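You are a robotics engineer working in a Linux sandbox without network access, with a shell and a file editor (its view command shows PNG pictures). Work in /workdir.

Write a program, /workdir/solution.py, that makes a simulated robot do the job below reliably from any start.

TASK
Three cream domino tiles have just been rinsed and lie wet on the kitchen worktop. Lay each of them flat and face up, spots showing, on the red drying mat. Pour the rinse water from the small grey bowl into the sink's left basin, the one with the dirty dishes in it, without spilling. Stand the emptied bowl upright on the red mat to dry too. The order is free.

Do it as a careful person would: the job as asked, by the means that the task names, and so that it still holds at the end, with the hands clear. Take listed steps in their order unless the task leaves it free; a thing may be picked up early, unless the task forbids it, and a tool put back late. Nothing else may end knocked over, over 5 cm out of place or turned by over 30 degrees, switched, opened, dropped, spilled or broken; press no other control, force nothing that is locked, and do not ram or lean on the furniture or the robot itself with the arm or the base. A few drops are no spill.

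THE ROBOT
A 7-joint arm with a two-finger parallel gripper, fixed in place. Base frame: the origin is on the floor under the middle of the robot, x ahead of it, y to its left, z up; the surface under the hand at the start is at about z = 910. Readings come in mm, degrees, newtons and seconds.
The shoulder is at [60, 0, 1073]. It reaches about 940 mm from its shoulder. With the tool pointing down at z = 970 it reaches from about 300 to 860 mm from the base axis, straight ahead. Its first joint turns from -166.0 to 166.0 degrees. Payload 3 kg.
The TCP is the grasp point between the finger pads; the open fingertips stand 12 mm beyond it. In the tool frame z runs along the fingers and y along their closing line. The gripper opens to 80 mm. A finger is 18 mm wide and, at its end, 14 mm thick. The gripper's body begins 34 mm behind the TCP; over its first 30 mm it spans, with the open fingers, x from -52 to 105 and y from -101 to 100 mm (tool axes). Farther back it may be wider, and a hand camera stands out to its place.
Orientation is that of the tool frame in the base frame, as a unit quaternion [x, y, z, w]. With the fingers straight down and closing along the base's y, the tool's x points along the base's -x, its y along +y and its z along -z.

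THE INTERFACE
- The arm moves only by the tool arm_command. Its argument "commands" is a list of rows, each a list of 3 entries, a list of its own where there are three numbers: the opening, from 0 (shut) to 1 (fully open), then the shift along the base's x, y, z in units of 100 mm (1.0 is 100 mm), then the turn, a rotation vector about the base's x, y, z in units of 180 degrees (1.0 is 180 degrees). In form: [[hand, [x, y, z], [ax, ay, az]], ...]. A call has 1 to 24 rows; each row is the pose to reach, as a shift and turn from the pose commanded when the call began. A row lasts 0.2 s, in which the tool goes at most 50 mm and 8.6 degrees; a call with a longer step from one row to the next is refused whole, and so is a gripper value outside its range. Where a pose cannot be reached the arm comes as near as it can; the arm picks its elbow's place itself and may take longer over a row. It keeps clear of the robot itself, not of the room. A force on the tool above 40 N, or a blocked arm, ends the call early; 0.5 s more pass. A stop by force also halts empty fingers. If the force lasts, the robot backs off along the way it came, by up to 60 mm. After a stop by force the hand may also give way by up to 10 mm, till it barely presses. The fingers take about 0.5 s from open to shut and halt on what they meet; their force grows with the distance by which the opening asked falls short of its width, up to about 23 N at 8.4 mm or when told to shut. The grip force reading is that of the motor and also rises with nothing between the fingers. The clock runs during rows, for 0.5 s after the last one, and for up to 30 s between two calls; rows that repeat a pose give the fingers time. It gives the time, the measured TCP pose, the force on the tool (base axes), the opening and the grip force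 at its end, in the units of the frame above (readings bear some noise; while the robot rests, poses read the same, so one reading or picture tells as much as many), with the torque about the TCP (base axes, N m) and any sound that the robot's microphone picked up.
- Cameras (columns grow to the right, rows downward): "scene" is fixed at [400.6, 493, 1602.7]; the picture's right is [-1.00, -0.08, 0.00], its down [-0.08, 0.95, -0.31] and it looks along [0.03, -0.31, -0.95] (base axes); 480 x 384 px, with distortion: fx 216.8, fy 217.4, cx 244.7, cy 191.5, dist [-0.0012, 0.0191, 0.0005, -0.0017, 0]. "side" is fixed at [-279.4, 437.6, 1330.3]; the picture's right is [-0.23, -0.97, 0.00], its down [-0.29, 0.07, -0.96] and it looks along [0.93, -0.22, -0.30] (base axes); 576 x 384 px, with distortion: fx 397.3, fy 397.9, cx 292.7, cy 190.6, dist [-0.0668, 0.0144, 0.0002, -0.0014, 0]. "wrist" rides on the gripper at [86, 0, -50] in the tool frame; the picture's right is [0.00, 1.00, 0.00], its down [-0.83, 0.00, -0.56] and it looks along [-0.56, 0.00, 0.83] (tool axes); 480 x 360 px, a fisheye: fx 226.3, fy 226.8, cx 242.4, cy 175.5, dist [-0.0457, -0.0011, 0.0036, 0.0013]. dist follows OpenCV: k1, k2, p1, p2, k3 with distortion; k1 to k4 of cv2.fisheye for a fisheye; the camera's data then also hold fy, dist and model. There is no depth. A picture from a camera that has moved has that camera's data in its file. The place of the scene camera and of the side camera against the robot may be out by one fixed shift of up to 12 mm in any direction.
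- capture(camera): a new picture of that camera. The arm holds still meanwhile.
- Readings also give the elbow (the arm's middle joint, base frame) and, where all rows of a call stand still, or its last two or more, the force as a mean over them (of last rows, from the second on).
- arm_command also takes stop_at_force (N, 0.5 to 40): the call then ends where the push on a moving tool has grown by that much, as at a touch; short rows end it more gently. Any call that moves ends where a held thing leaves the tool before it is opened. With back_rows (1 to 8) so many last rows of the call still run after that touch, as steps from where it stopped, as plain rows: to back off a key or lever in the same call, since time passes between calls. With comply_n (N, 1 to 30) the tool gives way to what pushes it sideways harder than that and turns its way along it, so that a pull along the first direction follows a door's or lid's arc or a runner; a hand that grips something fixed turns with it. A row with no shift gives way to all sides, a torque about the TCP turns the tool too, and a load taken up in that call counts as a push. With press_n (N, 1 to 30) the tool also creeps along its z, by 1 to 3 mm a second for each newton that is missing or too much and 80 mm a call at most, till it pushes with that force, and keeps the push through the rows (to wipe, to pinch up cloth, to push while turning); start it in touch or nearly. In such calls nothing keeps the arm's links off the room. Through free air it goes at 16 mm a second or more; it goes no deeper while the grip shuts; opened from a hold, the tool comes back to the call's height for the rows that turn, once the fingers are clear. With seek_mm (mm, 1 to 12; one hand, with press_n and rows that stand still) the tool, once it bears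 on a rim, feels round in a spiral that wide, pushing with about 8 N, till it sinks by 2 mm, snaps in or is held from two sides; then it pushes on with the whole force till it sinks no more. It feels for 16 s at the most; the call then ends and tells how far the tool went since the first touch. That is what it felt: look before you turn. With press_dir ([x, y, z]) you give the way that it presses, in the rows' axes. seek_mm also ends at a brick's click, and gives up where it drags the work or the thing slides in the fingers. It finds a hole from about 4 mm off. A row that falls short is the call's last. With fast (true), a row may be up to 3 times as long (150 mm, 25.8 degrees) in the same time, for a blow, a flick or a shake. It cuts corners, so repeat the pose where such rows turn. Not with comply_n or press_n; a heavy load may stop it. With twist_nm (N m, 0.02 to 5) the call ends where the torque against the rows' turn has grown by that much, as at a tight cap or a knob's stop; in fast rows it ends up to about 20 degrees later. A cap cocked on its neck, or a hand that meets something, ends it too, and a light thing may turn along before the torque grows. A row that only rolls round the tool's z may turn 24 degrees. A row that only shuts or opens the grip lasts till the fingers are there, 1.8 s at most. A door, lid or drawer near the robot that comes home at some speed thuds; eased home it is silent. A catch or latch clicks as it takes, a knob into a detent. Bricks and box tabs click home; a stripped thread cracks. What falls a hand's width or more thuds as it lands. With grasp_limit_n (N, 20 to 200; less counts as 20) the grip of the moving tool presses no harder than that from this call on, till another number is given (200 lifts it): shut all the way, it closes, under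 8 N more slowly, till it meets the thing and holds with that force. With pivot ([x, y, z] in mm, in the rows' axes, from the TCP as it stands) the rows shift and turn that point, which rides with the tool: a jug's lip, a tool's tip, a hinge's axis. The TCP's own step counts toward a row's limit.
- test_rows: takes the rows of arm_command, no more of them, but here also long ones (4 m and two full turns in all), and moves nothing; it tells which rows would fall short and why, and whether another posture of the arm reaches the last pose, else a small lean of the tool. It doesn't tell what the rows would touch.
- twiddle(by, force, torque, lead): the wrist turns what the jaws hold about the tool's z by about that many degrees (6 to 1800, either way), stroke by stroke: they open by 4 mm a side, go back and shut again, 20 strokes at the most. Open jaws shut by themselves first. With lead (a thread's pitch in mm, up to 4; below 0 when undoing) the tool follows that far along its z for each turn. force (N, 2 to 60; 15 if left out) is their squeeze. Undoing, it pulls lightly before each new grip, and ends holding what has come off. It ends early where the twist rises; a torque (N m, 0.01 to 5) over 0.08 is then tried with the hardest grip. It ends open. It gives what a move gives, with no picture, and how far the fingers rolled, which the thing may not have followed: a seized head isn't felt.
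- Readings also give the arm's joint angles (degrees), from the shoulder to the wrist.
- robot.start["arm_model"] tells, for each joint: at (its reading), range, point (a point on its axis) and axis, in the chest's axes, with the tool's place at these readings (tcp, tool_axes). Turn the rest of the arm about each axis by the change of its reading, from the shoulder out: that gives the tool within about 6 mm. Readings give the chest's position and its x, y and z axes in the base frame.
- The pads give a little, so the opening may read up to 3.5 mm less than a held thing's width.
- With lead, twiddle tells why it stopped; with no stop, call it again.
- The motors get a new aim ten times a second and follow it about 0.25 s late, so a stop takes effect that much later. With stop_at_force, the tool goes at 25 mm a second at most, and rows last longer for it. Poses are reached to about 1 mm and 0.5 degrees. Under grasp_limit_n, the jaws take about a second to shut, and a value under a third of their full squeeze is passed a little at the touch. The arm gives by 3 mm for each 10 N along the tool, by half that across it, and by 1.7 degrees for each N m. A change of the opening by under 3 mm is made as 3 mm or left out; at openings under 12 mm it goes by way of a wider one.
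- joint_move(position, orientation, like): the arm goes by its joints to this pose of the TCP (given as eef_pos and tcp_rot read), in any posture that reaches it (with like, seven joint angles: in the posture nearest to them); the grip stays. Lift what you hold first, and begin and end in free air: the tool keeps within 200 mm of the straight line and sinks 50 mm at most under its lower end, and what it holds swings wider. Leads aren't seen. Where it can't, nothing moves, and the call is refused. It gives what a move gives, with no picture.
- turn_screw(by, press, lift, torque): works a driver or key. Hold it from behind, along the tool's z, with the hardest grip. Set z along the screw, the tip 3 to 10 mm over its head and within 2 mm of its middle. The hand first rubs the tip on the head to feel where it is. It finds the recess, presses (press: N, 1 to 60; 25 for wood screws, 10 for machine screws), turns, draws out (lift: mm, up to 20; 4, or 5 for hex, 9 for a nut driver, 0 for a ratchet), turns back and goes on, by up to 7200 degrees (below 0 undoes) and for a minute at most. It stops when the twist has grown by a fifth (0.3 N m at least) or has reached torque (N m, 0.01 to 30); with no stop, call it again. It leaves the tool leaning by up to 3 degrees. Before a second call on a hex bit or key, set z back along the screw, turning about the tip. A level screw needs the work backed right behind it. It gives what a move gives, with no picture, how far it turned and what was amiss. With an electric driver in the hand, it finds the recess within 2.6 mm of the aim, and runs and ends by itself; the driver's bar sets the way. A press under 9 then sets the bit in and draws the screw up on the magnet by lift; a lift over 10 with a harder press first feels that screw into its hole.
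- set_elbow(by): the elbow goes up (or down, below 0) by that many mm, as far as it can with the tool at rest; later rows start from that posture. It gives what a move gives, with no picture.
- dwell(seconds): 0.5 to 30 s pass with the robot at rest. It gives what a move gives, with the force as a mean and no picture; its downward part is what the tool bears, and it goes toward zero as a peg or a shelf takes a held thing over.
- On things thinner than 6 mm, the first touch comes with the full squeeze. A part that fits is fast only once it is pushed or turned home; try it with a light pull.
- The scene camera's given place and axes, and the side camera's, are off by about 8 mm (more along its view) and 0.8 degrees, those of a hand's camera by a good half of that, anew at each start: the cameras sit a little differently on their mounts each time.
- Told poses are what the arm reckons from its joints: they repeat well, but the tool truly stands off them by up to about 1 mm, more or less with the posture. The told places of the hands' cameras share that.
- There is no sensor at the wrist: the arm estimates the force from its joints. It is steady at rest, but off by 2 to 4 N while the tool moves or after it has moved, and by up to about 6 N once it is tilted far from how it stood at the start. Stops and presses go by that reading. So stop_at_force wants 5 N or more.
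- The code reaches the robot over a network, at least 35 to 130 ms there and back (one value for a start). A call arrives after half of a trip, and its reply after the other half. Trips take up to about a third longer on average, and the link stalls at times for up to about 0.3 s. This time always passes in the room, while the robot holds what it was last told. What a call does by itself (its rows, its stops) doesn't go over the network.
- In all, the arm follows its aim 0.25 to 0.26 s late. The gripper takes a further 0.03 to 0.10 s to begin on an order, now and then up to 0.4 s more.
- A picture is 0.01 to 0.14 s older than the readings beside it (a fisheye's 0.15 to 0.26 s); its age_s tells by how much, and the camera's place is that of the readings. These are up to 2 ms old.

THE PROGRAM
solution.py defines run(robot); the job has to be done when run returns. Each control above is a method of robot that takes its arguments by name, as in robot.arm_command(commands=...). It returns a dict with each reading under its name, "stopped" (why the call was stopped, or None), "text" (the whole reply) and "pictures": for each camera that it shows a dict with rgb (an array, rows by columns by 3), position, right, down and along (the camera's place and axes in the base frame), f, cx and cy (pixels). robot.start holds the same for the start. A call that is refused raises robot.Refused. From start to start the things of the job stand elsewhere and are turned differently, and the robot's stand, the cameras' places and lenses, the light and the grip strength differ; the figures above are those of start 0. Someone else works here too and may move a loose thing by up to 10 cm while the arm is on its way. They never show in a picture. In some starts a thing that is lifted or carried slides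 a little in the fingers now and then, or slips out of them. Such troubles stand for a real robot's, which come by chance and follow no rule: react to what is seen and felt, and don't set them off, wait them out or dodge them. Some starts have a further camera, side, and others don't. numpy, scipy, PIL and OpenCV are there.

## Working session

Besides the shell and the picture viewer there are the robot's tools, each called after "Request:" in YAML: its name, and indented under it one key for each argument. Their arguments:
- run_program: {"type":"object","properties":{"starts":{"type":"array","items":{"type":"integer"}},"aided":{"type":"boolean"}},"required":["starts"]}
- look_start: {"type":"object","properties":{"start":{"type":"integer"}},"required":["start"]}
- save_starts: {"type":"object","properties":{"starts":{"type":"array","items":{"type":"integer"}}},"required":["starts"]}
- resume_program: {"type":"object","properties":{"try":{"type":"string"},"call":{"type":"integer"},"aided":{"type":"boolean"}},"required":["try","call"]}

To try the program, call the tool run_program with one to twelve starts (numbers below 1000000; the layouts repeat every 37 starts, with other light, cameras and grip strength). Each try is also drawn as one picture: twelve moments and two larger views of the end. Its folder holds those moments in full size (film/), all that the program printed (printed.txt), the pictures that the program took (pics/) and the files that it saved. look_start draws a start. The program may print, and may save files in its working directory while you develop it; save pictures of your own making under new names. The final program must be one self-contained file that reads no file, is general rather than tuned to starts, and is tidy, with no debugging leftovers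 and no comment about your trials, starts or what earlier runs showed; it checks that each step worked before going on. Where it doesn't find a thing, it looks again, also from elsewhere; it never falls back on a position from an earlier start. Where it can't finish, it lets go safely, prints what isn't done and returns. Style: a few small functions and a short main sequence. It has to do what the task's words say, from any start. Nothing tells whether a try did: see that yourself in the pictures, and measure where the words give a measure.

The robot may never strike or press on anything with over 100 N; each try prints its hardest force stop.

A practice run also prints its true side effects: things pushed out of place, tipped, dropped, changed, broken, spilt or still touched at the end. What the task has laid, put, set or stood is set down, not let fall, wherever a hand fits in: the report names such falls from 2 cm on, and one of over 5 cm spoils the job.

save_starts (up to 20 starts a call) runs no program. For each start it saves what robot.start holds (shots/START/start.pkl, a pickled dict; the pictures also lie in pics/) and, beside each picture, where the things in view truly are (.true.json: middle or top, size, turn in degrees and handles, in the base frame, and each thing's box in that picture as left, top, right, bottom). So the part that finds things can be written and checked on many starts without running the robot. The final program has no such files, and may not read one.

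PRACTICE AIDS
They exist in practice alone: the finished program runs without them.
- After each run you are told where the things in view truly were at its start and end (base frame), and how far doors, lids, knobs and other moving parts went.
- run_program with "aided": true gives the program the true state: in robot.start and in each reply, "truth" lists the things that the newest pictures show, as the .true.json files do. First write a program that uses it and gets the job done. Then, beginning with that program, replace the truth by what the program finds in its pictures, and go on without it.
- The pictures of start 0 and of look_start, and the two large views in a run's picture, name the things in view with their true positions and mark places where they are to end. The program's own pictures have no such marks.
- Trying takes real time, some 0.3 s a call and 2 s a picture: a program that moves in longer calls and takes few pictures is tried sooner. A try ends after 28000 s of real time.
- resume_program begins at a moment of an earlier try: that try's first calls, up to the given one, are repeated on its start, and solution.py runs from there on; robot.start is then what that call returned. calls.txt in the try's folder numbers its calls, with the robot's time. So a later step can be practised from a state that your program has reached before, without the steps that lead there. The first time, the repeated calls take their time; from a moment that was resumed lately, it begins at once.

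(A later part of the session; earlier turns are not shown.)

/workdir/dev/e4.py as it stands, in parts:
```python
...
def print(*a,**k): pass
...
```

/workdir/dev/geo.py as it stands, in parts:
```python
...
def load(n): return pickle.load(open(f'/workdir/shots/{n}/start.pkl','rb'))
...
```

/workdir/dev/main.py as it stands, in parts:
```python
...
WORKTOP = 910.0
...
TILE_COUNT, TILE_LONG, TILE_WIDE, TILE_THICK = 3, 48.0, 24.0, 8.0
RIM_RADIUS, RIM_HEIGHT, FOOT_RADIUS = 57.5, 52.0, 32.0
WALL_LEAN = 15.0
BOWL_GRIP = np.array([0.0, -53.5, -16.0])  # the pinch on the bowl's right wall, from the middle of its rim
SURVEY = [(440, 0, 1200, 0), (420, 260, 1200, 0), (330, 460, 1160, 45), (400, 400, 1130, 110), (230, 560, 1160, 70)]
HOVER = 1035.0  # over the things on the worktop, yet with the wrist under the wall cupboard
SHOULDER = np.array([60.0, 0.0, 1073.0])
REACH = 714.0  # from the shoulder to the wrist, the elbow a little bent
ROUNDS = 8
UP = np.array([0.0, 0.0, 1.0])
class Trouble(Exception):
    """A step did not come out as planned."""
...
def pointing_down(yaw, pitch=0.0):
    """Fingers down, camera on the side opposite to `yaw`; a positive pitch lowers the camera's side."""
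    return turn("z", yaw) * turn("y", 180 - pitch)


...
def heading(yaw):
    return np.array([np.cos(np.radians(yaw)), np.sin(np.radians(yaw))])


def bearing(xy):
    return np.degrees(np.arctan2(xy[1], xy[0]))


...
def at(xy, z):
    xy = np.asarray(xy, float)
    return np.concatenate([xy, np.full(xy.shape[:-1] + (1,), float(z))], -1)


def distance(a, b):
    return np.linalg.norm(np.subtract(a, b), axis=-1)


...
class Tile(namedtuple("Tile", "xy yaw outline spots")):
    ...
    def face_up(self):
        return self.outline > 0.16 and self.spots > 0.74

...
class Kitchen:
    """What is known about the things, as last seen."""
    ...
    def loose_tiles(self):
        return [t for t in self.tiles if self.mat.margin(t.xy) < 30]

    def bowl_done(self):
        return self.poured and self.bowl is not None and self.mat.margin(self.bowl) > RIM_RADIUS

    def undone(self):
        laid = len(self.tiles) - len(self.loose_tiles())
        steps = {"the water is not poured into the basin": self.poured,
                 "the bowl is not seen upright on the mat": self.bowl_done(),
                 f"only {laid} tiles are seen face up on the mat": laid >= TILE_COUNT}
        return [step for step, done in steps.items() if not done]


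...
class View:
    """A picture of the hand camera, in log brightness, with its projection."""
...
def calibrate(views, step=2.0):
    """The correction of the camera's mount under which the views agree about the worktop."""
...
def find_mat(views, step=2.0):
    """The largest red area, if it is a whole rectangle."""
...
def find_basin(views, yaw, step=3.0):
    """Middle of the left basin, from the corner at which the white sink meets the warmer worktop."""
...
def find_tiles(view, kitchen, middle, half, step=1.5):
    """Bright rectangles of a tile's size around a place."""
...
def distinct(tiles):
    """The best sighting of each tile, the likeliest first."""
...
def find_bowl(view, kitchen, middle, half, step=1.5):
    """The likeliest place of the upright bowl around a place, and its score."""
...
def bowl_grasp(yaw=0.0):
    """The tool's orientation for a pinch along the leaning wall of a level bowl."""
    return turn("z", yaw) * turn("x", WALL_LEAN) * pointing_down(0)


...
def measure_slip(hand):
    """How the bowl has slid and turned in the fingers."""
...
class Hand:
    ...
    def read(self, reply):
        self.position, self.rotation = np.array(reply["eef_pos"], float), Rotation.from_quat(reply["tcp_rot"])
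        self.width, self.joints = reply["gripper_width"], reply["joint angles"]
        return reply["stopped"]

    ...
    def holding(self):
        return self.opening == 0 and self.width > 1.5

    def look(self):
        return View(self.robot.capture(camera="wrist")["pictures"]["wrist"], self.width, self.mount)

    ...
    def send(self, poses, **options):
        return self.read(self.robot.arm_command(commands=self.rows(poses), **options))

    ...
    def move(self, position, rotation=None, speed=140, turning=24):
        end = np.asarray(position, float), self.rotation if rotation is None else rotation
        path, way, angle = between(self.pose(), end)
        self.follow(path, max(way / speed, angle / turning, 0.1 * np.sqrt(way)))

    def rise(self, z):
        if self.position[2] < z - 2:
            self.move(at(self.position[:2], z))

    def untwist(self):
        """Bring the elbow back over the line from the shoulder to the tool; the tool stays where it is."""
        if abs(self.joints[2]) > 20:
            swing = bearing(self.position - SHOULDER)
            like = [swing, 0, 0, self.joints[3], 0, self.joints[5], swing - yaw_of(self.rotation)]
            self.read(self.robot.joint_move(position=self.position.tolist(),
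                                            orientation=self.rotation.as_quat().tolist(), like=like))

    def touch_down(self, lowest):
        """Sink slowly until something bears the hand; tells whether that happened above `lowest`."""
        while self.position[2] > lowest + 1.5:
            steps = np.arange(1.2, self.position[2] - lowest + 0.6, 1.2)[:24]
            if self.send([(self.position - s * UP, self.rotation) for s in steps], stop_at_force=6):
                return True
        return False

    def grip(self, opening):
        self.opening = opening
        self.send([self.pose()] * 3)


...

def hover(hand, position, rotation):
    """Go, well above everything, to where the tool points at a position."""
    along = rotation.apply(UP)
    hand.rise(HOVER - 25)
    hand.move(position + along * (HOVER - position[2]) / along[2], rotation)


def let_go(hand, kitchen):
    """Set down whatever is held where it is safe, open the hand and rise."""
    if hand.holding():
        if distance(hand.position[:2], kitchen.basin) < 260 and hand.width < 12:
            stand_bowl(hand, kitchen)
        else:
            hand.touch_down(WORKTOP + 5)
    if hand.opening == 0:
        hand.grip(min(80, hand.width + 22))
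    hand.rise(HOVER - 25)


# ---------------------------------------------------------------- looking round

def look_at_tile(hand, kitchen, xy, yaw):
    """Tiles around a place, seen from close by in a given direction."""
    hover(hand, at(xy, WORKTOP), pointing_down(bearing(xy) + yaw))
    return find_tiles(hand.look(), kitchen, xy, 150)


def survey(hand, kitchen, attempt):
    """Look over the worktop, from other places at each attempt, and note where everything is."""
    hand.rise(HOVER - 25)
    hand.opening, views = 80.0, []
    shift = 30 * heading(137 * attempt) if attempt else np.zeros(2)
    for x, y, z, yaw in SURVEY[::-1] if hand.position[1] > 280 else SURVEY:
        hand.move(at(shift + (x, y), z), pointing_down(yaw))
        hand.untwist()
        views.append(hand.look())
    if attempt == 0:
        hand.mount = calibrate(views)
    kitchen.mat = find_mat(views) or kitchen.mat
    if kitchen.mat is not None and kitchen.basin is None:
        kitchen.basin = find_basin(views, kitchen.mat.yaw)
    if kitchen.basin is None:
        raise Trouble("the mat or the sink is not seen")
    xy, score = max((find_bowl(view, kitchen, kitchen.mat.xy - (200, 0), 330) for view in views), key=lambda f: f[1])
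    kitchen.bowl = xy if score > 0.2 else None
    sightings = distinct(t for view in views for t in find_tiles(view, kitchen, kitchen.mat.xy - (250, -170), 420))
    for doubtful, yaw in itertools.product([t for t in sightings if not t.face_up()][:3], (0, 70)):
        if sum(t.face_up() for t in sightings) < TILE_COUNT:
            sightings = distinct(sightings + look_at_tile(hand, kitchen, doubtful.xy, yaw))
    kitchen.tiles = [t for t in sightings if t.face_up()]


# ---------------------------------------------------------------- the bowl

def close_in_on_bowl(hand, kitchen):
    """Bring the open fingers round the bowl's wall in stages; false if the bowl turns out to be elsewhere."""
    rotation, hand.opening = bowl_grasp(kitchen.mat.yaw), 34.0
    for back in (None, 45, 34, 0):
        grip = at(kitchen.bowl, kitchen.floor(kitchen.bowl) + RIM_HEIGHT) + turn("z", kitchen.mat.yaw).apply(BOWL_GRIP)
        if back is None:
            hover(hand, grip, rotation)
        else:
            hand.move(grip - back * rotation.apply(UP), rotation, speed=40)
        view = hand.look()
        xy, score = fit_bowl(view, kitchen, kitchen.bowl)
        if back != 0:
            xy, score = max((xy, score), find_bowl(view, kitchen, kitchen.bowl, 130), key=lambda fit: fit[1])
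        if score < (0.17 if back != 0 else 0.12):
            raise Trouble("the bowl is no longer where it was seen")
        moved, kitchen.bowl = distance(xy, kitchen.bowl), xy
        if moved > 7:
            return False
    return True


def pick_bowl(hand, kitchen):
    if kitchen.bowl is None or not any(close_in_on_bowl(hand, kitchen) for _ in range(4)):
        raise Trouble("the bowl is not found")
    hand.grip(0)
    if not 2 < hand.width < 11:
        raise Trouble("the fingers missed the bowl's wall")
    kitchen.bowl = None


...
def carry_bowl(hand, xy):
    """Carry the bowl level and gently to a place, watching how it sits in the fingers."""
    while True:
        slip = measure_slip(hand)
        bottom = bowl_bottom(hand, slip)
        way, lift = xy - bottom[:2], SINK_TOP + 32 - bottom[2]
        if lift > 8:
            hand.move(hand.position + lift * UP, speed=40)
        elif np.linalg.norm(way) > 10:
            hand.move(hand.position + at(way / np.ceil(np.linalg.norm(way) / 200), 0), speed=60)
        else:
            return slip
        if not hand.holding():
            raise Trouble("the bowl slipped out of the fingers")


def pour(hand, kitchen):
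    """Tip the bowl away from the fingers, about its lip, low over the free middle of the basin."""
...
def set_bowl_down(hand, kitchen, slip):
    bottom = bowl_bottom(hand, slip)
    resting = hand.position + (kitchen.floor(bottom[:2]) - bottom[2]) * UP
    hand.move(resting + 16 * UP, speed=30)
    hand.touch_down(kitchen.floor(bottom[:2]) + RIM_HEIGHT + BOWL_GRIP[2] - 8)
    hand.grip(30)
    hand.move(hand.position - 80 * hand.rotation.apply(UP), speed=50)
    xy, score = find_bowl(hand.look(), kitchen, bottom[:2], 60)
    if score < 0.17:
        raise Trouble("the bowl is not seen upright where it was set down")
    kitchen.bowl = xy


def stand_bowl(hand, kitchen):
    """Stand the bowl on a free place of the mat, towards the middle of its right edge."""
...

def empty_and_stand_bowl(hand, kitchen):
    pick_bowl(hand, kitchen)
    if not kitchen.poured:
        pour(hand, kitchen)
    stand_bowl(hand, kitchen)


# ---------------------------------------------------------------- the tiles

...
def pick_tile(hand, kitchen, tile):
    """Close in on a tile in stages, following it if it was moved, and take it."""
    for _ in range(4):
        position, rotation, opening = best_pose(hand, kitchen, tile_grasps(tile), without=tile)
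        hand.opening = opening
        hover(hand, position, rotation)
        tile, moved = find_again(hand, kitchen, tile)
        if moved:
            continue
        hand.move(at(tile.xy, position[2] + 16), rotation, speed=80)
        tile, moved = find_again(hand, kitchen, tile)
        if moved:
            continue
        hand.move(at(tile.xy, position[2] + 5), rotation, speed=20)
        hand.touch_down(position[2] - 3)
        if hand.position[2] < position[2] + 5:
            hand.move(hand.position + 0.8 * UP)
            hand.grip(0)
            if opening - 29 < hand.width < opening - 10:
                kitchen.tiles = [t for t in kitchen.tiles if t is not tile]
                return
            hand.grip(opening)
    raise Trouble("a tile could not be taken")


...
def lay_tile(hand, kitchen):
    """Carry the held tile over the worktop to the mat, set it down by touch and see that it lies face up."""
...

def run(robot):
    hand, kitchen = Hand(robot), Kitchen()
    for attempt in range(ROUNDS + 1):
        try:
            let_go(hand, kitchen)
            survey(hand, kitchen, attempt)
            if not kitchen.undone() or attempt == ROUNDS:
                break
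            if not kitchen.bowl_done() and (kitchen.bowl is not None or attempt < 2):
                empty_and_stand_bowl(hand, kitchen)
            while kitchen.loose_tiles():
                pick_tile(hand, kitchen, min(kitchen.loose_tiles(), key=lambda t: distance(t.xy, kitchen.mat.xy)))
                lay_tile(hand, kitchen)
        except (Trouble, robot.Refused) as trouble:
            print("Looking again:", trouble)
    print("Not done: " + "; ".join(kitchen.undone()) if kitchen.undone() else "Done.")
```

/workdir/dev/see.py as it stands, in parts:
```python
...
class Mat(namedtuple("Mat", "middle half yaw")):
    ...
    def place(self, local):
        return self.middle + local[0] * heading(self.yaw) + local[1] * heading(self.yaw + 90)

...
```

```bash
cd /workdir/dev; python3 - <<'E'
s=open('main.py').read()
def rep(a,b):
    global s
    assert s.count(a)==1,(s.count(a),a)
    s=s.replace(a,b)
rep('''        """Sink slowly until something bears the hand; tells whether that happened above `lowest`."""
        while self.position[2] > lowest + 1.5:
            steps = np.arange(1.2, self.position[2] - lowest + 0.6, 1.2)[:24]
            if self.send([(self.position - s * UP, self.rotation) for s in steps], stop_at_force=6):
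                return True
        return False
''','''        """Sink slowly until something bears the hand; tells whether that happened above `lowest`."""
        steps = np.arange(0, max(self.position[2] - lowest, 1), 1.2)
        for part in np.array_split(steps, len(steps) // 24 + 1):
            if self.send([(self.position - s * UP, self.rotation) for s in part - part[0] + 1.2], stop_at_force=6):
                return True
        return False
''')
s=s.replace("hand.touch_down(position[2] - 3)","hand.touch_down(position[2] - 6)")
open('main.py','w').write(s)
E
cat > moved.py <<'E'
import sys,re,glob,numpy as np
for d in sorted(glob.glob(f'/workdir/runs/{sys.argv[1]}_start*'),key=lambda s:int(s.split('start')[1])):
    known=[];out=[]
    for l in open(d+'/dev.txt'):
        if 'find_again' in l and 'True' in l or 'close_in_on_bowl False' in l or 'look_at_tile' in l: out.append(l.split()[0]+':'+('look' if 'look_at' in l else 'bowlmoved' if 'bowl' in l else 'tilemoved'))
        if 'find_again' in l and l.split(']')[1].split()[1:3]==['0','0)']: out.append('laid-unseen')
    if out: print(d.split('start')[1],*out)
E
python3 moved.py 007; echo; python3 moved.py 009
```

```text
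1 15.8:look 28.3:look 32.5:look
5 14.4:look 189.7:look
6 94.2:tilemoved
7 193.7:look
8 186.8:look
9 233.5:look 247.0:look 251.3:look 464.3:look
10 14.1:look 330.3:look
19 104.5:tilemoved 136.8:tilemoved 213.9:look

12 108.4:tilemoved 205.9:look
13 93.4:tilemoved
14 195.0:look
15 186.4:look
16 193.1:look
17 96.5:tilemoved
37 15.4:look 155.8:look
38 16.3:look 99.0:tilemoved 199.5:look
46 15.6:look
47 18.6:look 194.1:look
```

View /workdir/runs/009_start47/film.png

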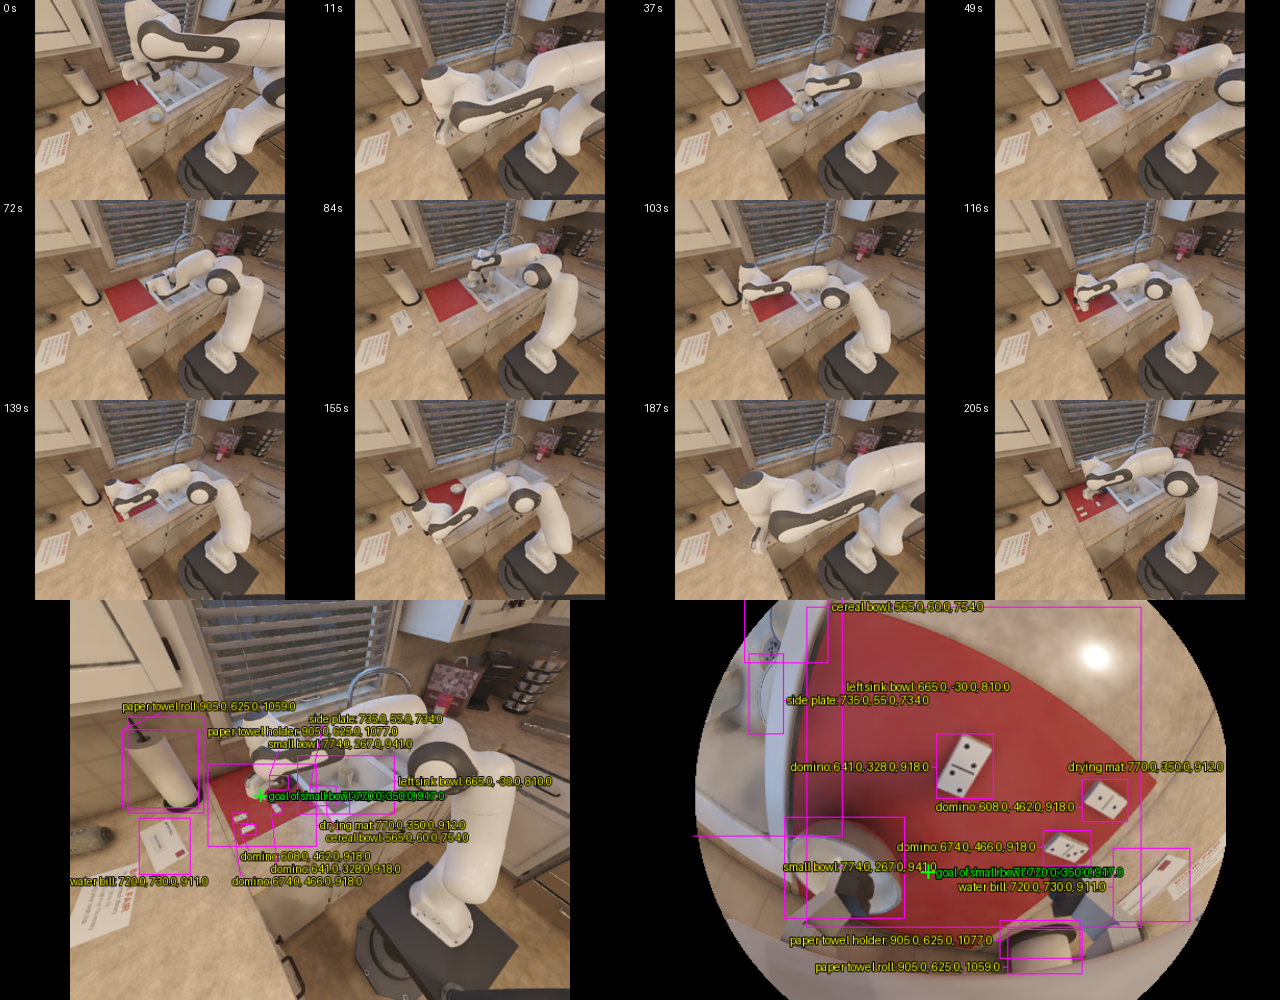

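```bash
cd /workdir/dev; python3 - <<'E'
import pickle,cv2,numpy as np
rows=[]
for s in (47,15):
    ps=pickle.load(open(f'/workdir/runs/009_start{s}/pics.pkl','rb'))
    ms=[p for p in ps if p['by'][0]=='measure_slip']
    k=max(range(len(ms)),key=lambda i:ms[i]['last']['eef_pos'][2])
    rows.append(np.hstack([ms[i]['pic']['rgb'] for i in (k-1,k,k+1)]))
cv2.imwrite('/workdir/dev/v.png',np.vstack(rows)[...,::-1])
E
```

```text
(no output)
```

View /workdir/dev/v.png

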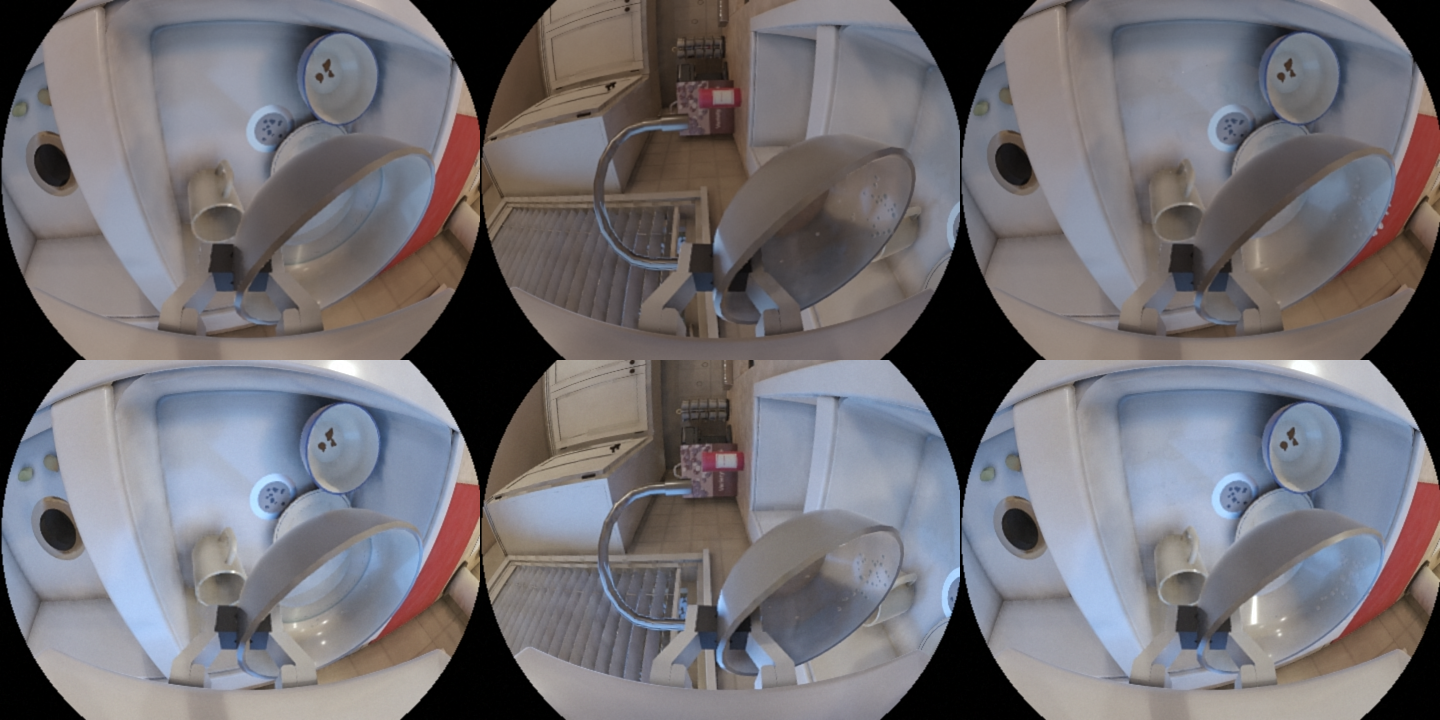

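```bash
cd /workdir/dev; cat > stats.py <<'E'
import sys,re,glob,pickle,numpy as np
from multiprocessing import Pool
import main as m
def one(d):
    L=open(d+'/dev.txt').read().splitlines()
    ps=pickle.load(open(d+'/pics.pkl','rb'))
    T={}
    for p in ps[:5]:
        for t in p['truth']: T.setdefault(t['name'],set()).add(tuple(t['centre'][:2]))
    M=np.array(list(T['drying mat'])[0]); B=np.array(list(T['small bowl'])[0])
    mount=np.array(eval([l for l in L if 'calibrate' in l][0].split('calibrate')[1]))
    views=[m.View(p['pic'],80,mount) for p in ps[:5]]
    k=m.Kitchen(); k.mat=m.find_mat(views)
    import cv2
    o=cv2.minMaxLoc; got=[]
    cv2.minMaxLoc=lambda a:(got.append(o(a)),got[-1])[1]
    k.basin=m.find_basin(views,k.mat.yaw); cv2.minMaxLoc=o
    f=[m.find_bowl(v,k,k.mat.xy-(200,0),330) for v in views]
    true=sorted([s for xy,s in f if m.distance(xy,B)<10])[::-1]; false=max([s for xy,s in f if m.distance(xy,B)>=10],default=0)
    si=m.distinct(t for v in views for t in m.find_tiles(v,k,k.mat.xy-(250,-170),420))
    D=np.array(list(T['domino']))
    tt=[t for t in si if m.distance(D,t.xy).min()<12]; ff=[t for t in si if m.distance(D,t.xy).min()>=12]
    stage=[float(l.split()[-1][:-1]) for l in L[:60] if 'fit_bowl' in l]
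    return f"{d.split('start')[1]:>3} mat{m.distance(k.mat.xy,M):.0f} bas{m.distance(k.basin,M+(-105,-380)):.0f}/{got[-1][1]:.2f} bowl{true[0]:.2f}x{len(true)}/{false:.2f} tiles{len(tt)} err{max(m.distance(D,t.xy).min() for t in tt):.1f} o{min(t.outline for t in tt):.2f} s{min(t.spots for t in tt):.2f} false{len(ff)} "+(f"o{max(t.outline for t in ff):.2f} s{max(t.spots for t in ff):.2f}" if ff else '')
ds=sorted(sum((glob.glob(f'/workdir/runs/{a}_start*') for a in sys.argv[1:]),[]),key=lambda s:int(s.split('start')[1]))
with Pool(4) as p: print(*p.map(one,ds),sep='\n')
E
nproc; time python3 stats.py 007 009
```

```text
2
  1 mat3 bas6/0.30 bowl0.23x2/0.19 tiles3 err1.2 o0.20 s0.68 false23 o0.30 s0.48
  2 mat4 bas2/0.30 bowl0.25x3/0.16 tiles3 err1.4 o0.29 s0.86 false36 o0.21 s0.64
  3 mat3 bas3/0.30 bowl0.25x3/0.16 tiles3 err1.1 o0.30 s0.91 false31 o0.19 s0.49
  4 mat4 bas3/0.29 bowl0.24x2/0.15 tiles3 err1.5 o0.29 s0.90 false27 o0.20 s0.61
  5 mat2 bas6/0.30 bowl0.25x3/0.16 tiles3 err1.8 o0.24 s0.62 false32 o0.20 s0.50
  6 mat2 bas5/0.30 bowl0.25x4/0.15 tiles3 err1.1 o0.30 s0.88 false39 o0.23 s0.65
  7 mat5 bas5/0.30 bowl0.23x3/0.15 tiles3 err2.4 o0.27 s0.91 false26 o0.21 s0.59
  8 mat4 bas4/0.28 bowl0.25x2/0.16 tiles3 err1.2 o0.30 s0.91 false35 o0.20 s0.64
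  9 mat3 bas5/0.29 bowl0.25x3/0.14 tiles3 err1.1 o0.30 s0.80 false31 o0.22 s0.51
 10 mat4 bas5/0.30 bowl0.24x3/0.16 tiles3 err2.8 o0.24 s0.68 false25 o0.30 s0.45
 11 mat2 bas5/0.30 bowl0.24x2/0.16 tiles3 err1.1 o0.27 s0.86 false29 o0.25 s0.43
 12 mat2 bas3/0.29 bowl0.24x2/0.16 tiles3 err0.7 o0.29 s0.91 false36 o0.24 s0.52
 13 mat3 bas7/0.29 bowl0.25x3/0.15 tiles3 err1.5 o0.25 s0.85 false33 o0.22 s0.37
 14 mat2 bas4/0.30 bowl0.25x2/0.15 tiles3 err2.4 o0.30 s0.87 false34 o0.26 s0.65
 15 mat3 bas3/0.29 bowl0.24x3/0.15 tiles3 err1.0 o0.30 s0.92 false29 o0.30 s0.41
 16 mat2 bas3/0.30 bowl0.25x4/0.16 tiles3 err1.0 o0.30 s0.79 false34 o0.19 s0.54
 17 mat4 bas3/0.30 bowl0.25x2/0.16 tiles3 err1.4 o0.30 s0.89 false30 o0.22 s0.67
 18 mat4 bas5/0.30 bowl0.25x2/0.16 tiles3 err1.8 o0.23 s0.85 false31 o0.19 s0.55
 19 mat1 bas4/0.28 bowl0.25x2/0.16 tiles3 err1.0 o0.30 s0.79 false36 o0.20 s0.46
 37 mat2 bas5/0.30 bowl0.24x3/0.17 tiles3 err0.7 o0.26 s0.69 false35 o0.24 s0.40
 38 mat3 bas2/0.29 bowl0.24x2/0.18 tiles3 err1.9 o0.24 s0.73 false30 o0.24 s0.42
 41 mat4 bas6/0.29 bowl0.24x2/0.15 tiles3 err2.2 o0.30 s0.91 false30 o0.29 s0.53
 46 mat4 bas5/0.29 bowl0.25x3/0.16 tiles3 err2.7 o0.25 s0.73 false34 o0.25 s0.53
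 47 mat7 bas5/0.30 bowl0.24x3/0.15 tiles3 err4.7 o0.26 s0.71 false26 o0.30 s0.52
real	1m21.956s
user	2m39.774s
sys	0m2.095s
```

```bash
cd /workdir/dev; cp main.py main_v2.py; python3 - <<'E'
s=open('main.py').read()
def rep(a,b):
    global s
    assert s.count(a)==1,(s.count(a),a)
    s=s.replace(a,b)
i=s.index('def let_go(hand, kitchen):'); j=s.index('# ---------------------------------------------------------------- the bowl\n')
s=s[:i]+'''# ---------------------------------------------------------------- looking round

def look_closer(hand, xy, yaw=0):
    """A picture of a place from close by, the hand keeping off the things at the back of the worktop."""
    way = xy - SHOULDER[:2]
    spot = SHOULDER[:2] + way * min(1, 690 / np.linalg.norm(way))
    hover(hand, at(spot, WORKTOP), pointing_down(bearing(xy) + yaw), 80)
    return hand.look()


def locate_bowl(hand, kitchen, views):
    """Where the bowl stands upright; where the views don't tell, a closer look at its last known place."""
    fits = [find_bowl(view, kitchen, kitchen.mat.xy - (200, 0), 330) for view in views]
    fits = [(xy, score) for xy, score in fits if score > 0.2 and distance(xy, SHOULDER[:2]) < 840]
    if not fits and kitchen.bowl is not None:
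        fits = [find_bowl(look_closer(hand, kitchen.bowl), kitchen, kitchen.bowl, 130)]
    xy, score = max(fits, key=lambda fit: fit[1], default=(None, 0))
    return xy if score > BOWL_SEEN else None


def locate_tiles(hand, kitchen, views):
    """The tiles that lie face up; while one is missing, closer looks at known and at doubtful places."""
    seen = distinct(t for view in views for t in find_tiles(view, kitchen, kitchen.mat.xy - (250, -170), 420))
    missing = [t for t in kitchen.tiles if not any(s.face_up() and distance(s.xy, t.xy) < 15 for s in seen)]
    for doubtful, yaw in itertools.product(missing + [t for t in seen if not t.face_up()][:3], (0, 70)):
        if sum(t.face_up() for t in seen) < TILE_COUNT:
            seen = distinct(seen + find_tiles(look_closer(hand, doubtful.xy, yaw), kitchen, doubtful.xy, 150))
    return [t for t in seen if t.face_up()][:TILE_COUNT]


def survey(hand, kitchen, attempt):
    """Look over the worktop, from other places at each attempt, and note where everything is."""
    hand.opening, views = 80.0, []
    shift = 30 * heading(137 * attempt) if attempt else np.zeros(2)
    for x, y, z, yaw in SURVEY[::-1] if hand.position[1] > 280 else SURVEY:
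        hand.move(at(shift + (x, y), z), pointing_down(yaw + shift[0] / 2))
        hand.untwist()
        views.append(hand.look())
    if not hand.mount.any():
        hand.mount = calibrate(views)
    kitchen.mat = find_mat(views) or kitchen.mat
    if kitchen.mat is not None and kitchen.basin is None:
        kitchen.basin = find_basin(views, kitchen.mat.yaw)
    if kitchen.basin is None:
        raise Trouble("the mat or the sink is not seen")
    kitchen.bowl = locate_bowl(hand, kitchen, views)
    kitchen.tiles = locate_tiles(hand, kitchen, views)


'''+s[j:]
rep('''def hover(hand, position, rotation):
    """Go, well above everything, to where the tool points at a position."""
    along = rotation.apply(UP)
    hand.rise(HOVER - 25)
''','''def hover(hand, position, rotation, opening):
    """Go, well above everything, to where the tool points at a position."""
    hand.rise(CLEAR)
    hand.opening, along = opening, rotation.apply(UP)
''')
rep('''HOVER = 1035.0  # over the things on the worktop, yet with the wrist under the wall cupboard
''','''CLEAR, HOVER = 1010.0, 1035.0  # over the things on the worktop, yet with the wrist under the wall cupboard
PARK = (420.0, 260.0, 1200.0)
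''')
rep('''WALL_LEAN = 15.0
''','''WALL_LEAN = 15.0
BOWL_SEEN = 0.17  # least score of its rim in a close picture
''')
rep('''    rotation, hand.opening = bowl_grasp(kitchen.mat.yaw), 34.0
''','''    rotation = bowl_grasp(kitchen.mat.yaw)
''')
rep("            hover(hand, grip, rotation)\n","            hover(hand, grip, rotation, 34)\n")
rep("        if score < (0.17 if back != 0 else 0.12):\n","        if score < (BOWL_SEEN if back != 0 else 0.7 * BOWL_SEEN):\n")
rep("    if score < 0.17:\n","    if score < BOWL_SEEN:\n")
rep('''        hand.opening = opening
        hover(hand, position, rotation)
''','''        hover(hand, position, rotation, opening)
''')
rep('''    while True:
        slip = measure_slip(hand)
''','''    for _ in range(15):
        slip = measure_slip(hand)
''')
rep('''        if not hand.holding():
            raise Trouble("the bowl slipped out of the fingers")
''','''        if not hand.holding():
            raise Trouble("the bowl slipped out of the fingers")
    raise Trouble("the bowl does not sit still in the fingers")
''')
rep('''    xy, score = find_bowl(hand.look(), kitchen, bottom[:2], 60)
    if score < BOWL_SEEN:
        raise Trouble("the bowl is not seen upright where it was set down")
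    kitchen.bowl = xy
''','''    kitchen.bowl = bottom[:2]
    xy, score = find_bowl(hand.look(), kitchen, kitchen.bowl, 60)
    if score < BOWL_SEEN:
        raise Trouble("the bowl is not seen upright where it was set down")
    kitchen.bowl = xy
''')
i=s.index('def run(robot):')
s=s[:i]+'''def let_go(hand, kitchen):
    """Set down whatever is held where it is safe, open the hand and rise."""
    if hand.holding() and hand.width < BOWL_WALL and distance(hand.position[:2], kitchen.basin) < 300:
        hand.rise(CLEAR)
        hand.move(hand.position, bowl_grasp(kitchen.mat.yaw))
        stand_bowl(hand, kitchen)
    elif hand.holding():
        hand.touch_down(WORKTOP + 5)
    if hand.opening == 0:
        hand.grip(min(80, hand.width + 22))
    hand.rise(CLEAR)


def work(hand, kitchen):
    """Do what is left of the job."""
    if kitchen.bowl is not None and not kitchen.bowl_done():
        pick_bowl(hand, kitchen)
        if not kitchen.poured:
            pour(hand, kitchen)
        stand_bowl(hand, kitchen)
    while kitchen.loose_tiles():
        pick_tile(hand, kitchen, min(kitchen.loose_tiles(), key=lambda t: distance(t.xy, kitchen.mat.xy)))
        lay_tile(hand, kitchen)


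def run(robot):
    hand, kitchen = Hand(robot), Kitchen()
    for attempt in range(ROUNDS + 1):
        try:
            let_go(hand, kitchen)
            survey(hand, kitchen, attempt)
            if not kitchen.undone() or attempt == ROUNDS:
                hand.move(PARK, pointing_down(0))
                break
            if kitchen.bowl is None and attempt < 2:
                raise Trouble("the bowl is not seen")
            work(hand, kitchen)
        except (Trouble, robot.Refused) as trouble:
            print("Looking again:", trouble)
    print("Not done: " + "; ".join(kitchen.undone()) if kitchen.undone() else "Done.")
'''
i=s.index('def empty_and_stand_bowl'); j=s.index('# ---------------------------------------------------------------- the tiles')
s=s[:i]+s[j:]
rep('''    if kitchen.bowl is None or not any(close_in_on_bowl(hand, kitchen) for _ in range(4)):
        raise Trouble("the bowl is not found")
''','''    if not any(close_in_on_bowl(hand, kitchen) for _ in range(4)):
        raise Trouble("the bowl is never where it was seen")
''')
rep("    if not 2 < hand.width < 11:\n","    if not hand.holding() or hand.width > BOWL_WALL:\n")
rep("WALL_LEAN = 15.0\n","WALL_LEAN, BOWL_WALL = 15.0, 11.0  # a pinch on the wall reads less than this\n")
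rep('''        """Sink slowly until something bears the hand; tells whether that happened above `lowest`."""''','''        """Sink slowly until something bears the hand, at most to `lowest`."""''')
rep('''stop_at_force=6):
                return True
        return False
''','''stop_at_force=6):
                break
''')
open('main.py','w').write(s)
w=open('wrap.py').read().replace('look_at_tile','look_closer'); open('wrap.py','w').write(w)
E
sed -i 's/look_at_tile/look_closer/; s/look_at/look_cl/' moved.py; python3 -m pyflakes main.py 2>&1 | head; cat main.py wrap.py > ../solution.py; awk 'length>120' main.py | wc -l; wc -l main.py
```

```text
python3.13: No module named pyflakes
1
804 main.py
```

Request:
run_program:
  starts: [39,40,42,43,44,45,48,52,56,83]
  aided: true

```text
start 39: the program ran to its end; ended at 196 s after 112 calls; force stops 0; side effects: none; picture: runs/010_start39/film.png
truly, at the start (base frame, mm): domino middle [415.0, 376.0, 914.0], turned 148.0 degrees; drying mat middle [770.0, 300.0, 912.0], turned -180.0 degrees; domino middle [489.0, 505.0, 914.0], turned -180.0 degrees; domino middle [402.0, 655.0, 914.0], turned -37.0 degrees; small bowl middle [440.0, 221.0, 937.0], turned -32.0 degrees; left sink bowl middle [665.0, -80.0, 810.0], turned -90.0 degrees
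truly, at the end (base frame, mm): domino middle [610.0, 412.0, 918.0], turned 180.0 degrees; drying mat middle [770.0, 300.0, 912.0], turned 180.0 degrees; domino middle [676.0, 412.0, 918.0], turned -180.0 degrees; domino middle [610.0, 313.0, 918.0], turned -90.0 degrees; small bowl middle [779.0, 216.0, 941.0], turned -33.0 degrees; left sink bowl middle [665.0, -80.0, 810.0], turned -90.0 degrees
truly, parts that move: container cupboard drawer slides from 0 (shut) to 420 (open) mm: 0 at the start, 0 to 0 on the way, 0 at the end; disposal switch turns from -25 (shut) to 25 (open) degrees: -25 at the start, -25 to -25 on the way, -25 at the end; faucet spout turns from -50 (shut) to 50 (open) degrees: 41 at the start, 41 to 41 on the way, 41 at the end; faucet lever turns from 0 (shut) to 30 (open) degrees: -0 at the start, -0 to -0 on the way, -0 at the end
Done.

start 40: the program ran to its end; ended at 196 s after 115 calls; force stops 0; side effects: none; picture: runs/010_start40/film.png
truly, at the start (base frame, mm): domino middle [350.0, 397.0, 914.0], turned 72.0 degrees; drying mat middle [720.0, 300.0, 912.0], turned -180.0 degrees; domino middle [439.0, 505.0, 914.0], turned -180.0 degrees; domino middle [510.0, 539.0, 914.0], turned 5.0 degrees; small bowl middle [403.0, 292.0, 937.0], turned 78.0 degrees; left sink bowl middle [615.0, -80.0, 810.0], turned -90.0 degrees
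truly, at the end (base frame, mm): domino middle [594.0, 346.0, 918.0], turned 90.0 degrees; drying mat middle [720.0, 300.0, 912.0], turned 180.0 degrees; domino middle [560.0, 414.0, 918.0], turned 180.0 degrees; domino middle [626.0, 414.0, 918.0], turned 0.0 degrees; small bowl middle [728.0, 219.0, 941.0], turned 75.0 degrees; left sink bowl middle [615.0, -80.0, 810.0], turned -90.0 degrees
truly, parts that move: disposal switch turns from -25 (shut) to 25 (open) degrees: -25 at the start, -25 to -25 on the way, -25 at the end; faucet spout turns from -50 (shut) to 50 (open) degrees: 41 at the start, 41 to 41 on the way, 41 at the end; faucet lever turns from 0 (shut) to 30 (open) degrees: -0 at the start, -0 to -0 on the way, -0 at the end; speaker louder key slides from 0 (shut) to 2 (open) mm: -0 at the start, -0 to -0 on the way, -0 at the end; container cupboard drawer slides from 0 (shut) to 420 (open) mm: 0 at the start, 0 to 0 on the way, 0 at the end
Done.

start 42: the program ran to its end; ended at 281 s after 149 calls; force stops 0; side effects: none; picture: runs/010_start42/film.png
truly, at the start (base frame, mm): domino middle [468.0, 483.0, 914.0], turned 124.0 degrees; drying mat middle [720.0, 350.0, 912.0], turned -180.0 degrees; domino middle [439.0, 555.0, 914.0], turned -180.0 degrees; domino middle [487.0, 650.0, 914.0], turned -142.0 degrees; small bowl middle [406.0, 313.0, 937.0], turned 81.0 degrees; left sink bowl middle [615.0, -30.0, 810.0], turned -90.0 degrees
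truly, at the end (base frame, mm): domino middle [601.0, 466.0, 918.0], turned 170.0 degrees; drying mat middle [720.0, 350.0, 912.0], turned 180.0 degrees; domino middle [593.0, 396.0, 918.0], turned 90.0 degrees; domino middle [653.0, 472.0, 918.0], turned -178.0 degrees; small bowl middle [731.0, 271.0, 941.0], turned 75.0 degrees; left sink bowl middle [615.0, -30.0, 810.0], turned -90.0 degrees
truly, parts that move: faucet spout turns from -50 (shut) to 50 (open) degrees: 41 at the start, 41 to 41 on the way, 41 at the end; disposal switch turns from -25 (shut) to 25 (open) degrees: -25 at the start, -25 to -25 on the way, -25 at the end; faucet lever turns from 0 (shut) to 30 (open) degrees: -0 at the start, -0 to -0 on the way, -0 at the end; container cupboard drawer slides from 0 (shut) to 420 (open) mm: 0 at the start, 0 to 0 on the way, 0 at the end; speaker louder key slides from 0 (shut) to 2 (open) mm: -0 at the start, -0 to -0 on the way, -0 at the end; speaker quieter key slides from 0 (shut) to 2 (open) mm: -0 at the start, -0 to -0 on the way, -0 at the end; speaker play key slides from 0 (shut) to 2 (open) mm: -0 at the start, -0 to -0 on the way, -0 at the end
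Looking again: a move was stopped in row 12: the held thing left the tool; the commanded pose is now the measured one
Looking again: a move was stopped in row 8: the held thing left the tool; the commanded pose is now the measured one
Looking again: a move was stopped in row 11: the held thing left the tool; the commanded pose is now the measured one
Done.

start 43: the program ran to its end; ended at 199 s after 116 calls; force stops 0; side effects: none; picture: runs/010_start43/film.png
truly, at the start (base frame, mm): domino middle [469.0, 493.0, 914.0], turned -47.0 degrees; drying mat middle [720.0, 350.0, 912.0], turned -180.0 degrees; domino middle [439.0, 555.0, 914.0], turned -180.0 degrees; domino middle [262.0, 715.0, 914.0], turned -90.0 degrees; small bowl middle [414.0, 286.0, 937.0], turned -144.0 degrees; left sink bowl middle [615.0, -30.0, 810.0], turned -90.0 degrees; juice jug middle [100.0, 853.0, 970.0], turned -20.0 degrees
truly, at the end (base frame, mm): domino middle [628.0, 462.0, 918.0], turned 0.0 degrees; drying mat middle [720.0, 350.0, 912.0], turned 180.0 degrees; domino middle [562.0, 461.0, 918.0], turned -180.0 degrees; domino middle [562.0, 396.0, 918.0], turned -90.0 degrees; small bowl middle [729.0, 270.0, 941.0], turned -141.0 degrees; left sink bowl middle [615.0, -30.0, 810.0], turned -90.0 degrees
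truly, parts that move: disposal switch turns from -25 (shut) to 25 (open) degrees: -25 at the start, -25 to -25 on the way, -25 at the end; faucet spout turns from -50 (shut) to 50 (open) degrees: 41 at the start, 41 to 41 on the way, 41 at the end; faucet lever turns from 0 (shut) to 30 (open) degrees: -0 at the start, -0 to -0 on the way, -0 at the end; container cupboard drawer slides from 0 (shut) to 420 (open) mm: 0 at the start, 0 to 0 on the way, 0 at the end
Done.

start 44: the program ran to its end; ended at 205 s after 118 calls; force stops 0; side effects: none; picture: runs/010_start44/film.png
truly, at the start (base frame, mm): domino middle [435.0, 327.0, 914.0], turned 55.0 degrees; drying mat middle [770.0, 250.0, 912.0], turned -180.0 degrees; domino middle [489.0, 455.0, 914.0], turned -180.0 degrees; domino middle [380.0, 578.0, 914.0], turned -75.0 degrees; small bowl middle [469.0, 201.0, 937.0], turned -18.0 degrees; left sink bowl middle [665.0, -130.0, 810.0], turned -90.0 degrees
truly, at the end (base frame, mm): domino middle [678.0, 363.0, 918.0], turned 0.0 degrees; drying mat middle [770.0, 250.0, 912.0], turned 180.0 degrees; domino middle [612.0, 363.0, 918.0], turned -180.0 degrees; domino middle [644.0, 232.0, 918.0], turned -90.0 degrees; small bowl middle [779.0, 165.0, 941.0], turned -16.0 degrees; left sink bowl middle [665.0, -130.0, 810.0], turned -90.0 degrees
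truly, parts that move: container cupboard drawer slides from 0 (shut) to 420 (open) mm: 0 at the start, 0 to 0 on the way, 0 at the end; disposal switch turns from -25 (shut) to 25 (open) degrees: -25 at the start, -25 to -25 on the way, -25 at the end; faucet spout turns from -50 (shut) to 50 (open) degrees: 41 at the start, 41 to 41 on the way, 41 at the end; faucet lever turns from 0 (shut) to 30 (open) degrees: -0 at the start, -0 to -0 on the way, -0 at the end
Done.

start 45: the program ran to its end; ended at 195 s after 112 calls; force stops 0; side effects: none; picture: runs/010_start45/film.png
truly, at the start (base frame, mm): domino middle [354.0, 406.0, 914.0], turned 164.0 degrees; drying mat middle [720.0, 300.0, 912.0], turned -180.0 degrees; domino middle [439.0, 505.0, 914.0], turned -180.0 degrees; domino middle [203.0, 595.0, 914.0], turned 102.0 degrees; small bowl middle [402.0, 210.0, 937.0], turned 139.0 degrees; left sink bowl middle [615.0, -80.0, 810.0], turned -90.0 degrees; cereal bowl middle [515.0, 10.0, 754.0], turned -180.0 degrees
truly, at the end (base frame, mm): domino middle [562.0, 410.0, 918.0], turned -180.0 degrees; drying mat middle [720.0, 300.0, 912.0], turned 180.0 degrees; domino middle [628.0, 411.0, 918.0], turned 180.0 degrees; domino middle [595.0, 311.0, 918.0], turned 90.0 degrees; small bowl middle [733.0, 218.0, 941.0], turned 136.0 degrees; left sink bowl middle [615.0, -80.0, 810.0], turned -90.0 degrees
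truly, parts that move: container cupboard drawer slides from 0 (shut) to 420 (open) mm: 0 at the start, 0 to 0 on the way, 0 at the end; disposal switch turns from -25 (shut) to 25 (open) degrees: -25 at the start, -25 to -25 on the way, -25 at the end; faucet spout turns from -50 (shut) to 50 (open) degrees: 41 at the start, 41 to 41 on the way, 41 at the end; faucet lever turns from 0 (shut) to 30 (open) degrees: -0 at the start, -0 to -0 on the way, -0 at the end
Done.

start 48: the program ran to its end; ended at 254 s after 147 calls; force stops 0; side effects: none; picture: runs/010_start48/film.png
truly, at the start (base frame, mm): domino middle [363.0, 418.0, 914.0], turned 34.0 degrees; drying mat middle [670.0, 300.0, 912.0], turned -180.0 degrees; domino middle [389.0, 505.0, 914.0], turned -180.0 degrees; domino middle [457.0, 613.0, 914.0], turned 73.0 degrees; small bowl middle [333.0, 221.0, 937.0], turned -75.0 degrees; left sink bowl middle [565.0, -80.0, 810.0], turned -90.0 degrees
truly, at the end (base frame, mm): domino middle [576.0, 411.0, 918.0], turned 0.0 degrees; drying mat middle [670.0, 300.0, 912.0], turned 180.0 degrees; domino middle [511.0, 412.0, 918.0], turned -179.0 degrees; domino middle [642.0, 411.0, 918.0], turned 0.0 degrees; small bowl middle [679.0, 220.0, 941.0], turned -75.0 degrees; left sink bowl middle [565.0, -80.0, 810.0], turned -90.0 degrees
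truly, parts that move: faucet spout turns from -50 (shut) to 50 (open) degrees: 41 at the start, 41 to 41 on the way, 41 at the end; disposal switch turns from -25 (shut) to 25 (open) degrees: -25 at the start, -25 to -25 on the way, -25 at the end; faucet lever turns from 0 (shut) to 30 (open) degrees: -0 at the start, -0 to -0 on the way, -0 at the end; container cupboard drawer slides from 0 (shut) to 420 (open) mm: 0 at the start, 0 to 0 on the way, 0 at the end; speaker louder key slides from 0 (shut) to 2 (open) mm: -0 at the start, -0 to -0 on the way, -0 at the end; speaker quieter key slides from 0 (shut) to 2 (open) mm: -0 at the start, -0 to -0 on the way, -0 at the end; speaker play key slides from 0 (shut) to 2 (open) mm: -0 at the start, -0 to -0 on the way, -0 at the end
Looking again: a move was stopped in row 10: the held thing left the tool; the commanded pose is now the measured one
Done.

start 52: the program ran to its end; ended at 205 s after 118 calls; force stops 0; side effects: none; picture: runs/010_start52/film.png
truly, at the start (base frame, mm): domino middle [422.0, 322.0, 914.0], turned -38.0 degrees; drying mat middle [720.0, 300.0, 912.0], turned -180.0 degrees; domino middle [439.0, 505.0, 914.0], turned -180.0 degrees; domino middle [405.0, 556.0, 914.0], turned 91.0 degrees; small bowl middle [432.0, 221.0, 937.0], turned -1.0 degrees; left sink bowl middle [615.0, -80.0, 810.0], turned -90.0 degrees
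truly, at the end (base frame, mm): domino middle [626.0, 412.0, 918.0], turned 0.0 degrees; drying mat middle [720.0, 300.0, 912.0], turned 180.0 degrees; domino middle [560.0, 412.0, 918.0], turned -180.0 degrees; domino middle [594.0, 280.0, 918.0], turned 90.0 degrees; small bowl middle [727.0, 217.0, 941.0], turned 0.0 degrees; left sink bowl middle [615.0, -80.0, 810.0], turned -90.0 degrees; disposal switch middle [347.0, 340.0, 767.0], turned to -25.0 degrees (shut -25.0, open 25.0)
truly, parts that move: container cupboard drawer slides from 0 (shut) to 420 (open) mm: 0 at the start, 0 to 0 on the way, 0 at the end; disposal switch turns from -25 (shut) to 25 (open) degrees: -25 at the start, -25 to -25 on the way, -25 at the end; faucet spout turns from -50 (shut) to 50 (open) degrees: 41 at the start, 41 to 41 on the way, 41 at the end; faucet lever turns from 0 (shut) to 30 (open) degrees: -0 at the start, -0 to -0 on the way, -0 at the end
Done.

start 56: the program ran to its end; ended at 206 s after 114 calls; force stops 0; side effects: none; picture: runs/010_start56/film.png
truly, at the start (base frame, mm): domino middle [447.0, 324.0, 914.0], turned -81.0 degrees; drying mat middle [720.0, 300.0, 912.0], turned -180.0 degrees; domino middle [439.0, 505.0, 914.0], turned -180.0 degrees; domino middle [663.0, 556.0, 914.0], turned -10.0 degrees; small bowl middle [393.0, 207.0, 937.0], turned -152.0 degrees; left sink bowl middle [615.0, -80.0, 810.0], turned -90.0 degrees
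truly, at the end (base frame, mm): domino middle [560.0, 412.0, 918.0], turned -90.0 degrees; drying mat middle [720.0, 300.0, 912.0], turned 180.0 degrees; domino middle [594.0, 278.0, 918.0], turned 90.0 degrees; domino middle [628.0, 412.0, 918.0], turned -1.0 degrees; small bowl middle [727.0, 217.0, 941.0], turned -152.0 degrees; left sink bowl middle [615.0, -80.0, 810.0], turned -90.0 degrees; disposal switch middle [347.0, 340.0, 767.0], turned to -25.0 degrees (shut -25.0, open 25.0)
truly, parts that move: disposal switch turns from -25 (shut) to 25 (open) degrees: -25 at the start, -25 to -25 on the way, -25 at the end; faucet spout turns from -50 (shut) to 50 (open) degrees: 41 at the start, 41 to 41 on the way, 41 at the end; faucet lever turns from 0 (shut) to 30 (open) degrees: -0 at the start, -0 to -0 on the way, -0 at the end; container cupboard drawer slides from 0 (shut) to 420 (open) mm: 0 at the start, 0 to 0 on the way, 0 at the end
Done.

start 83: the program ran to its end; ended at 210 s after 117 calls; force stops 0; side effects: none; picture: runs/010_start83/film.png
truly, at the start (base frame, mm): domino middle [416.0, 490.0, 914.0], turned 80.0 degrees; drying mat middle [670.0, 450.0, 912.0], turned 180.0 degrees; domino middle [389.0, 655.0, 914.0], turned 180.0 degrees; domino middle [187.0, 770.0, 914.0], turned -173.0 degrees; small bowl middle [330.0, 341.0, 937.0], turned 56.0 degrees; left sink bowl middle [565.0, 70.0, 810.0], turned -90.0 degrees
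truly, at the end (base frame, mm): domino middle [578.0, 562.0, 918.0], turned -180.0 degrees; drying mat middle [670.0, 450.0, 912.0], turned 180.0 degrees; domino middle [512.0, 563.0, 918.0], turned -179.0 degrees; domino middle [547.0, 461.0, 918.0], turned 90.0 degrees; small bowl middle [679.0, 366.0, 941.0], turned 57.0 degrees; left sink bowl middle [565.0, 70.0, 810.0], turned -90.0 degrees
truly, parts that move: faucet spout turns from -50 (shut) to 50 (open) degrees: 41 at the start, 41 to 41 on the way, 41 at the end; container cupboard drawer slides from 0 (shut) to 420 (open) mm: 0 at the start, 0 to 0 on the way, 0 at the end; disposal switch turns from -25 (shut) to 25 (open) degrees: -25 at the start, -25 to -25 on the way, -25 at the end; faucet lever turns from 0 (shut) to 30 (open) degrees: -0 at the start, -0 to -0 on the way, -0 at the end
Done.
```

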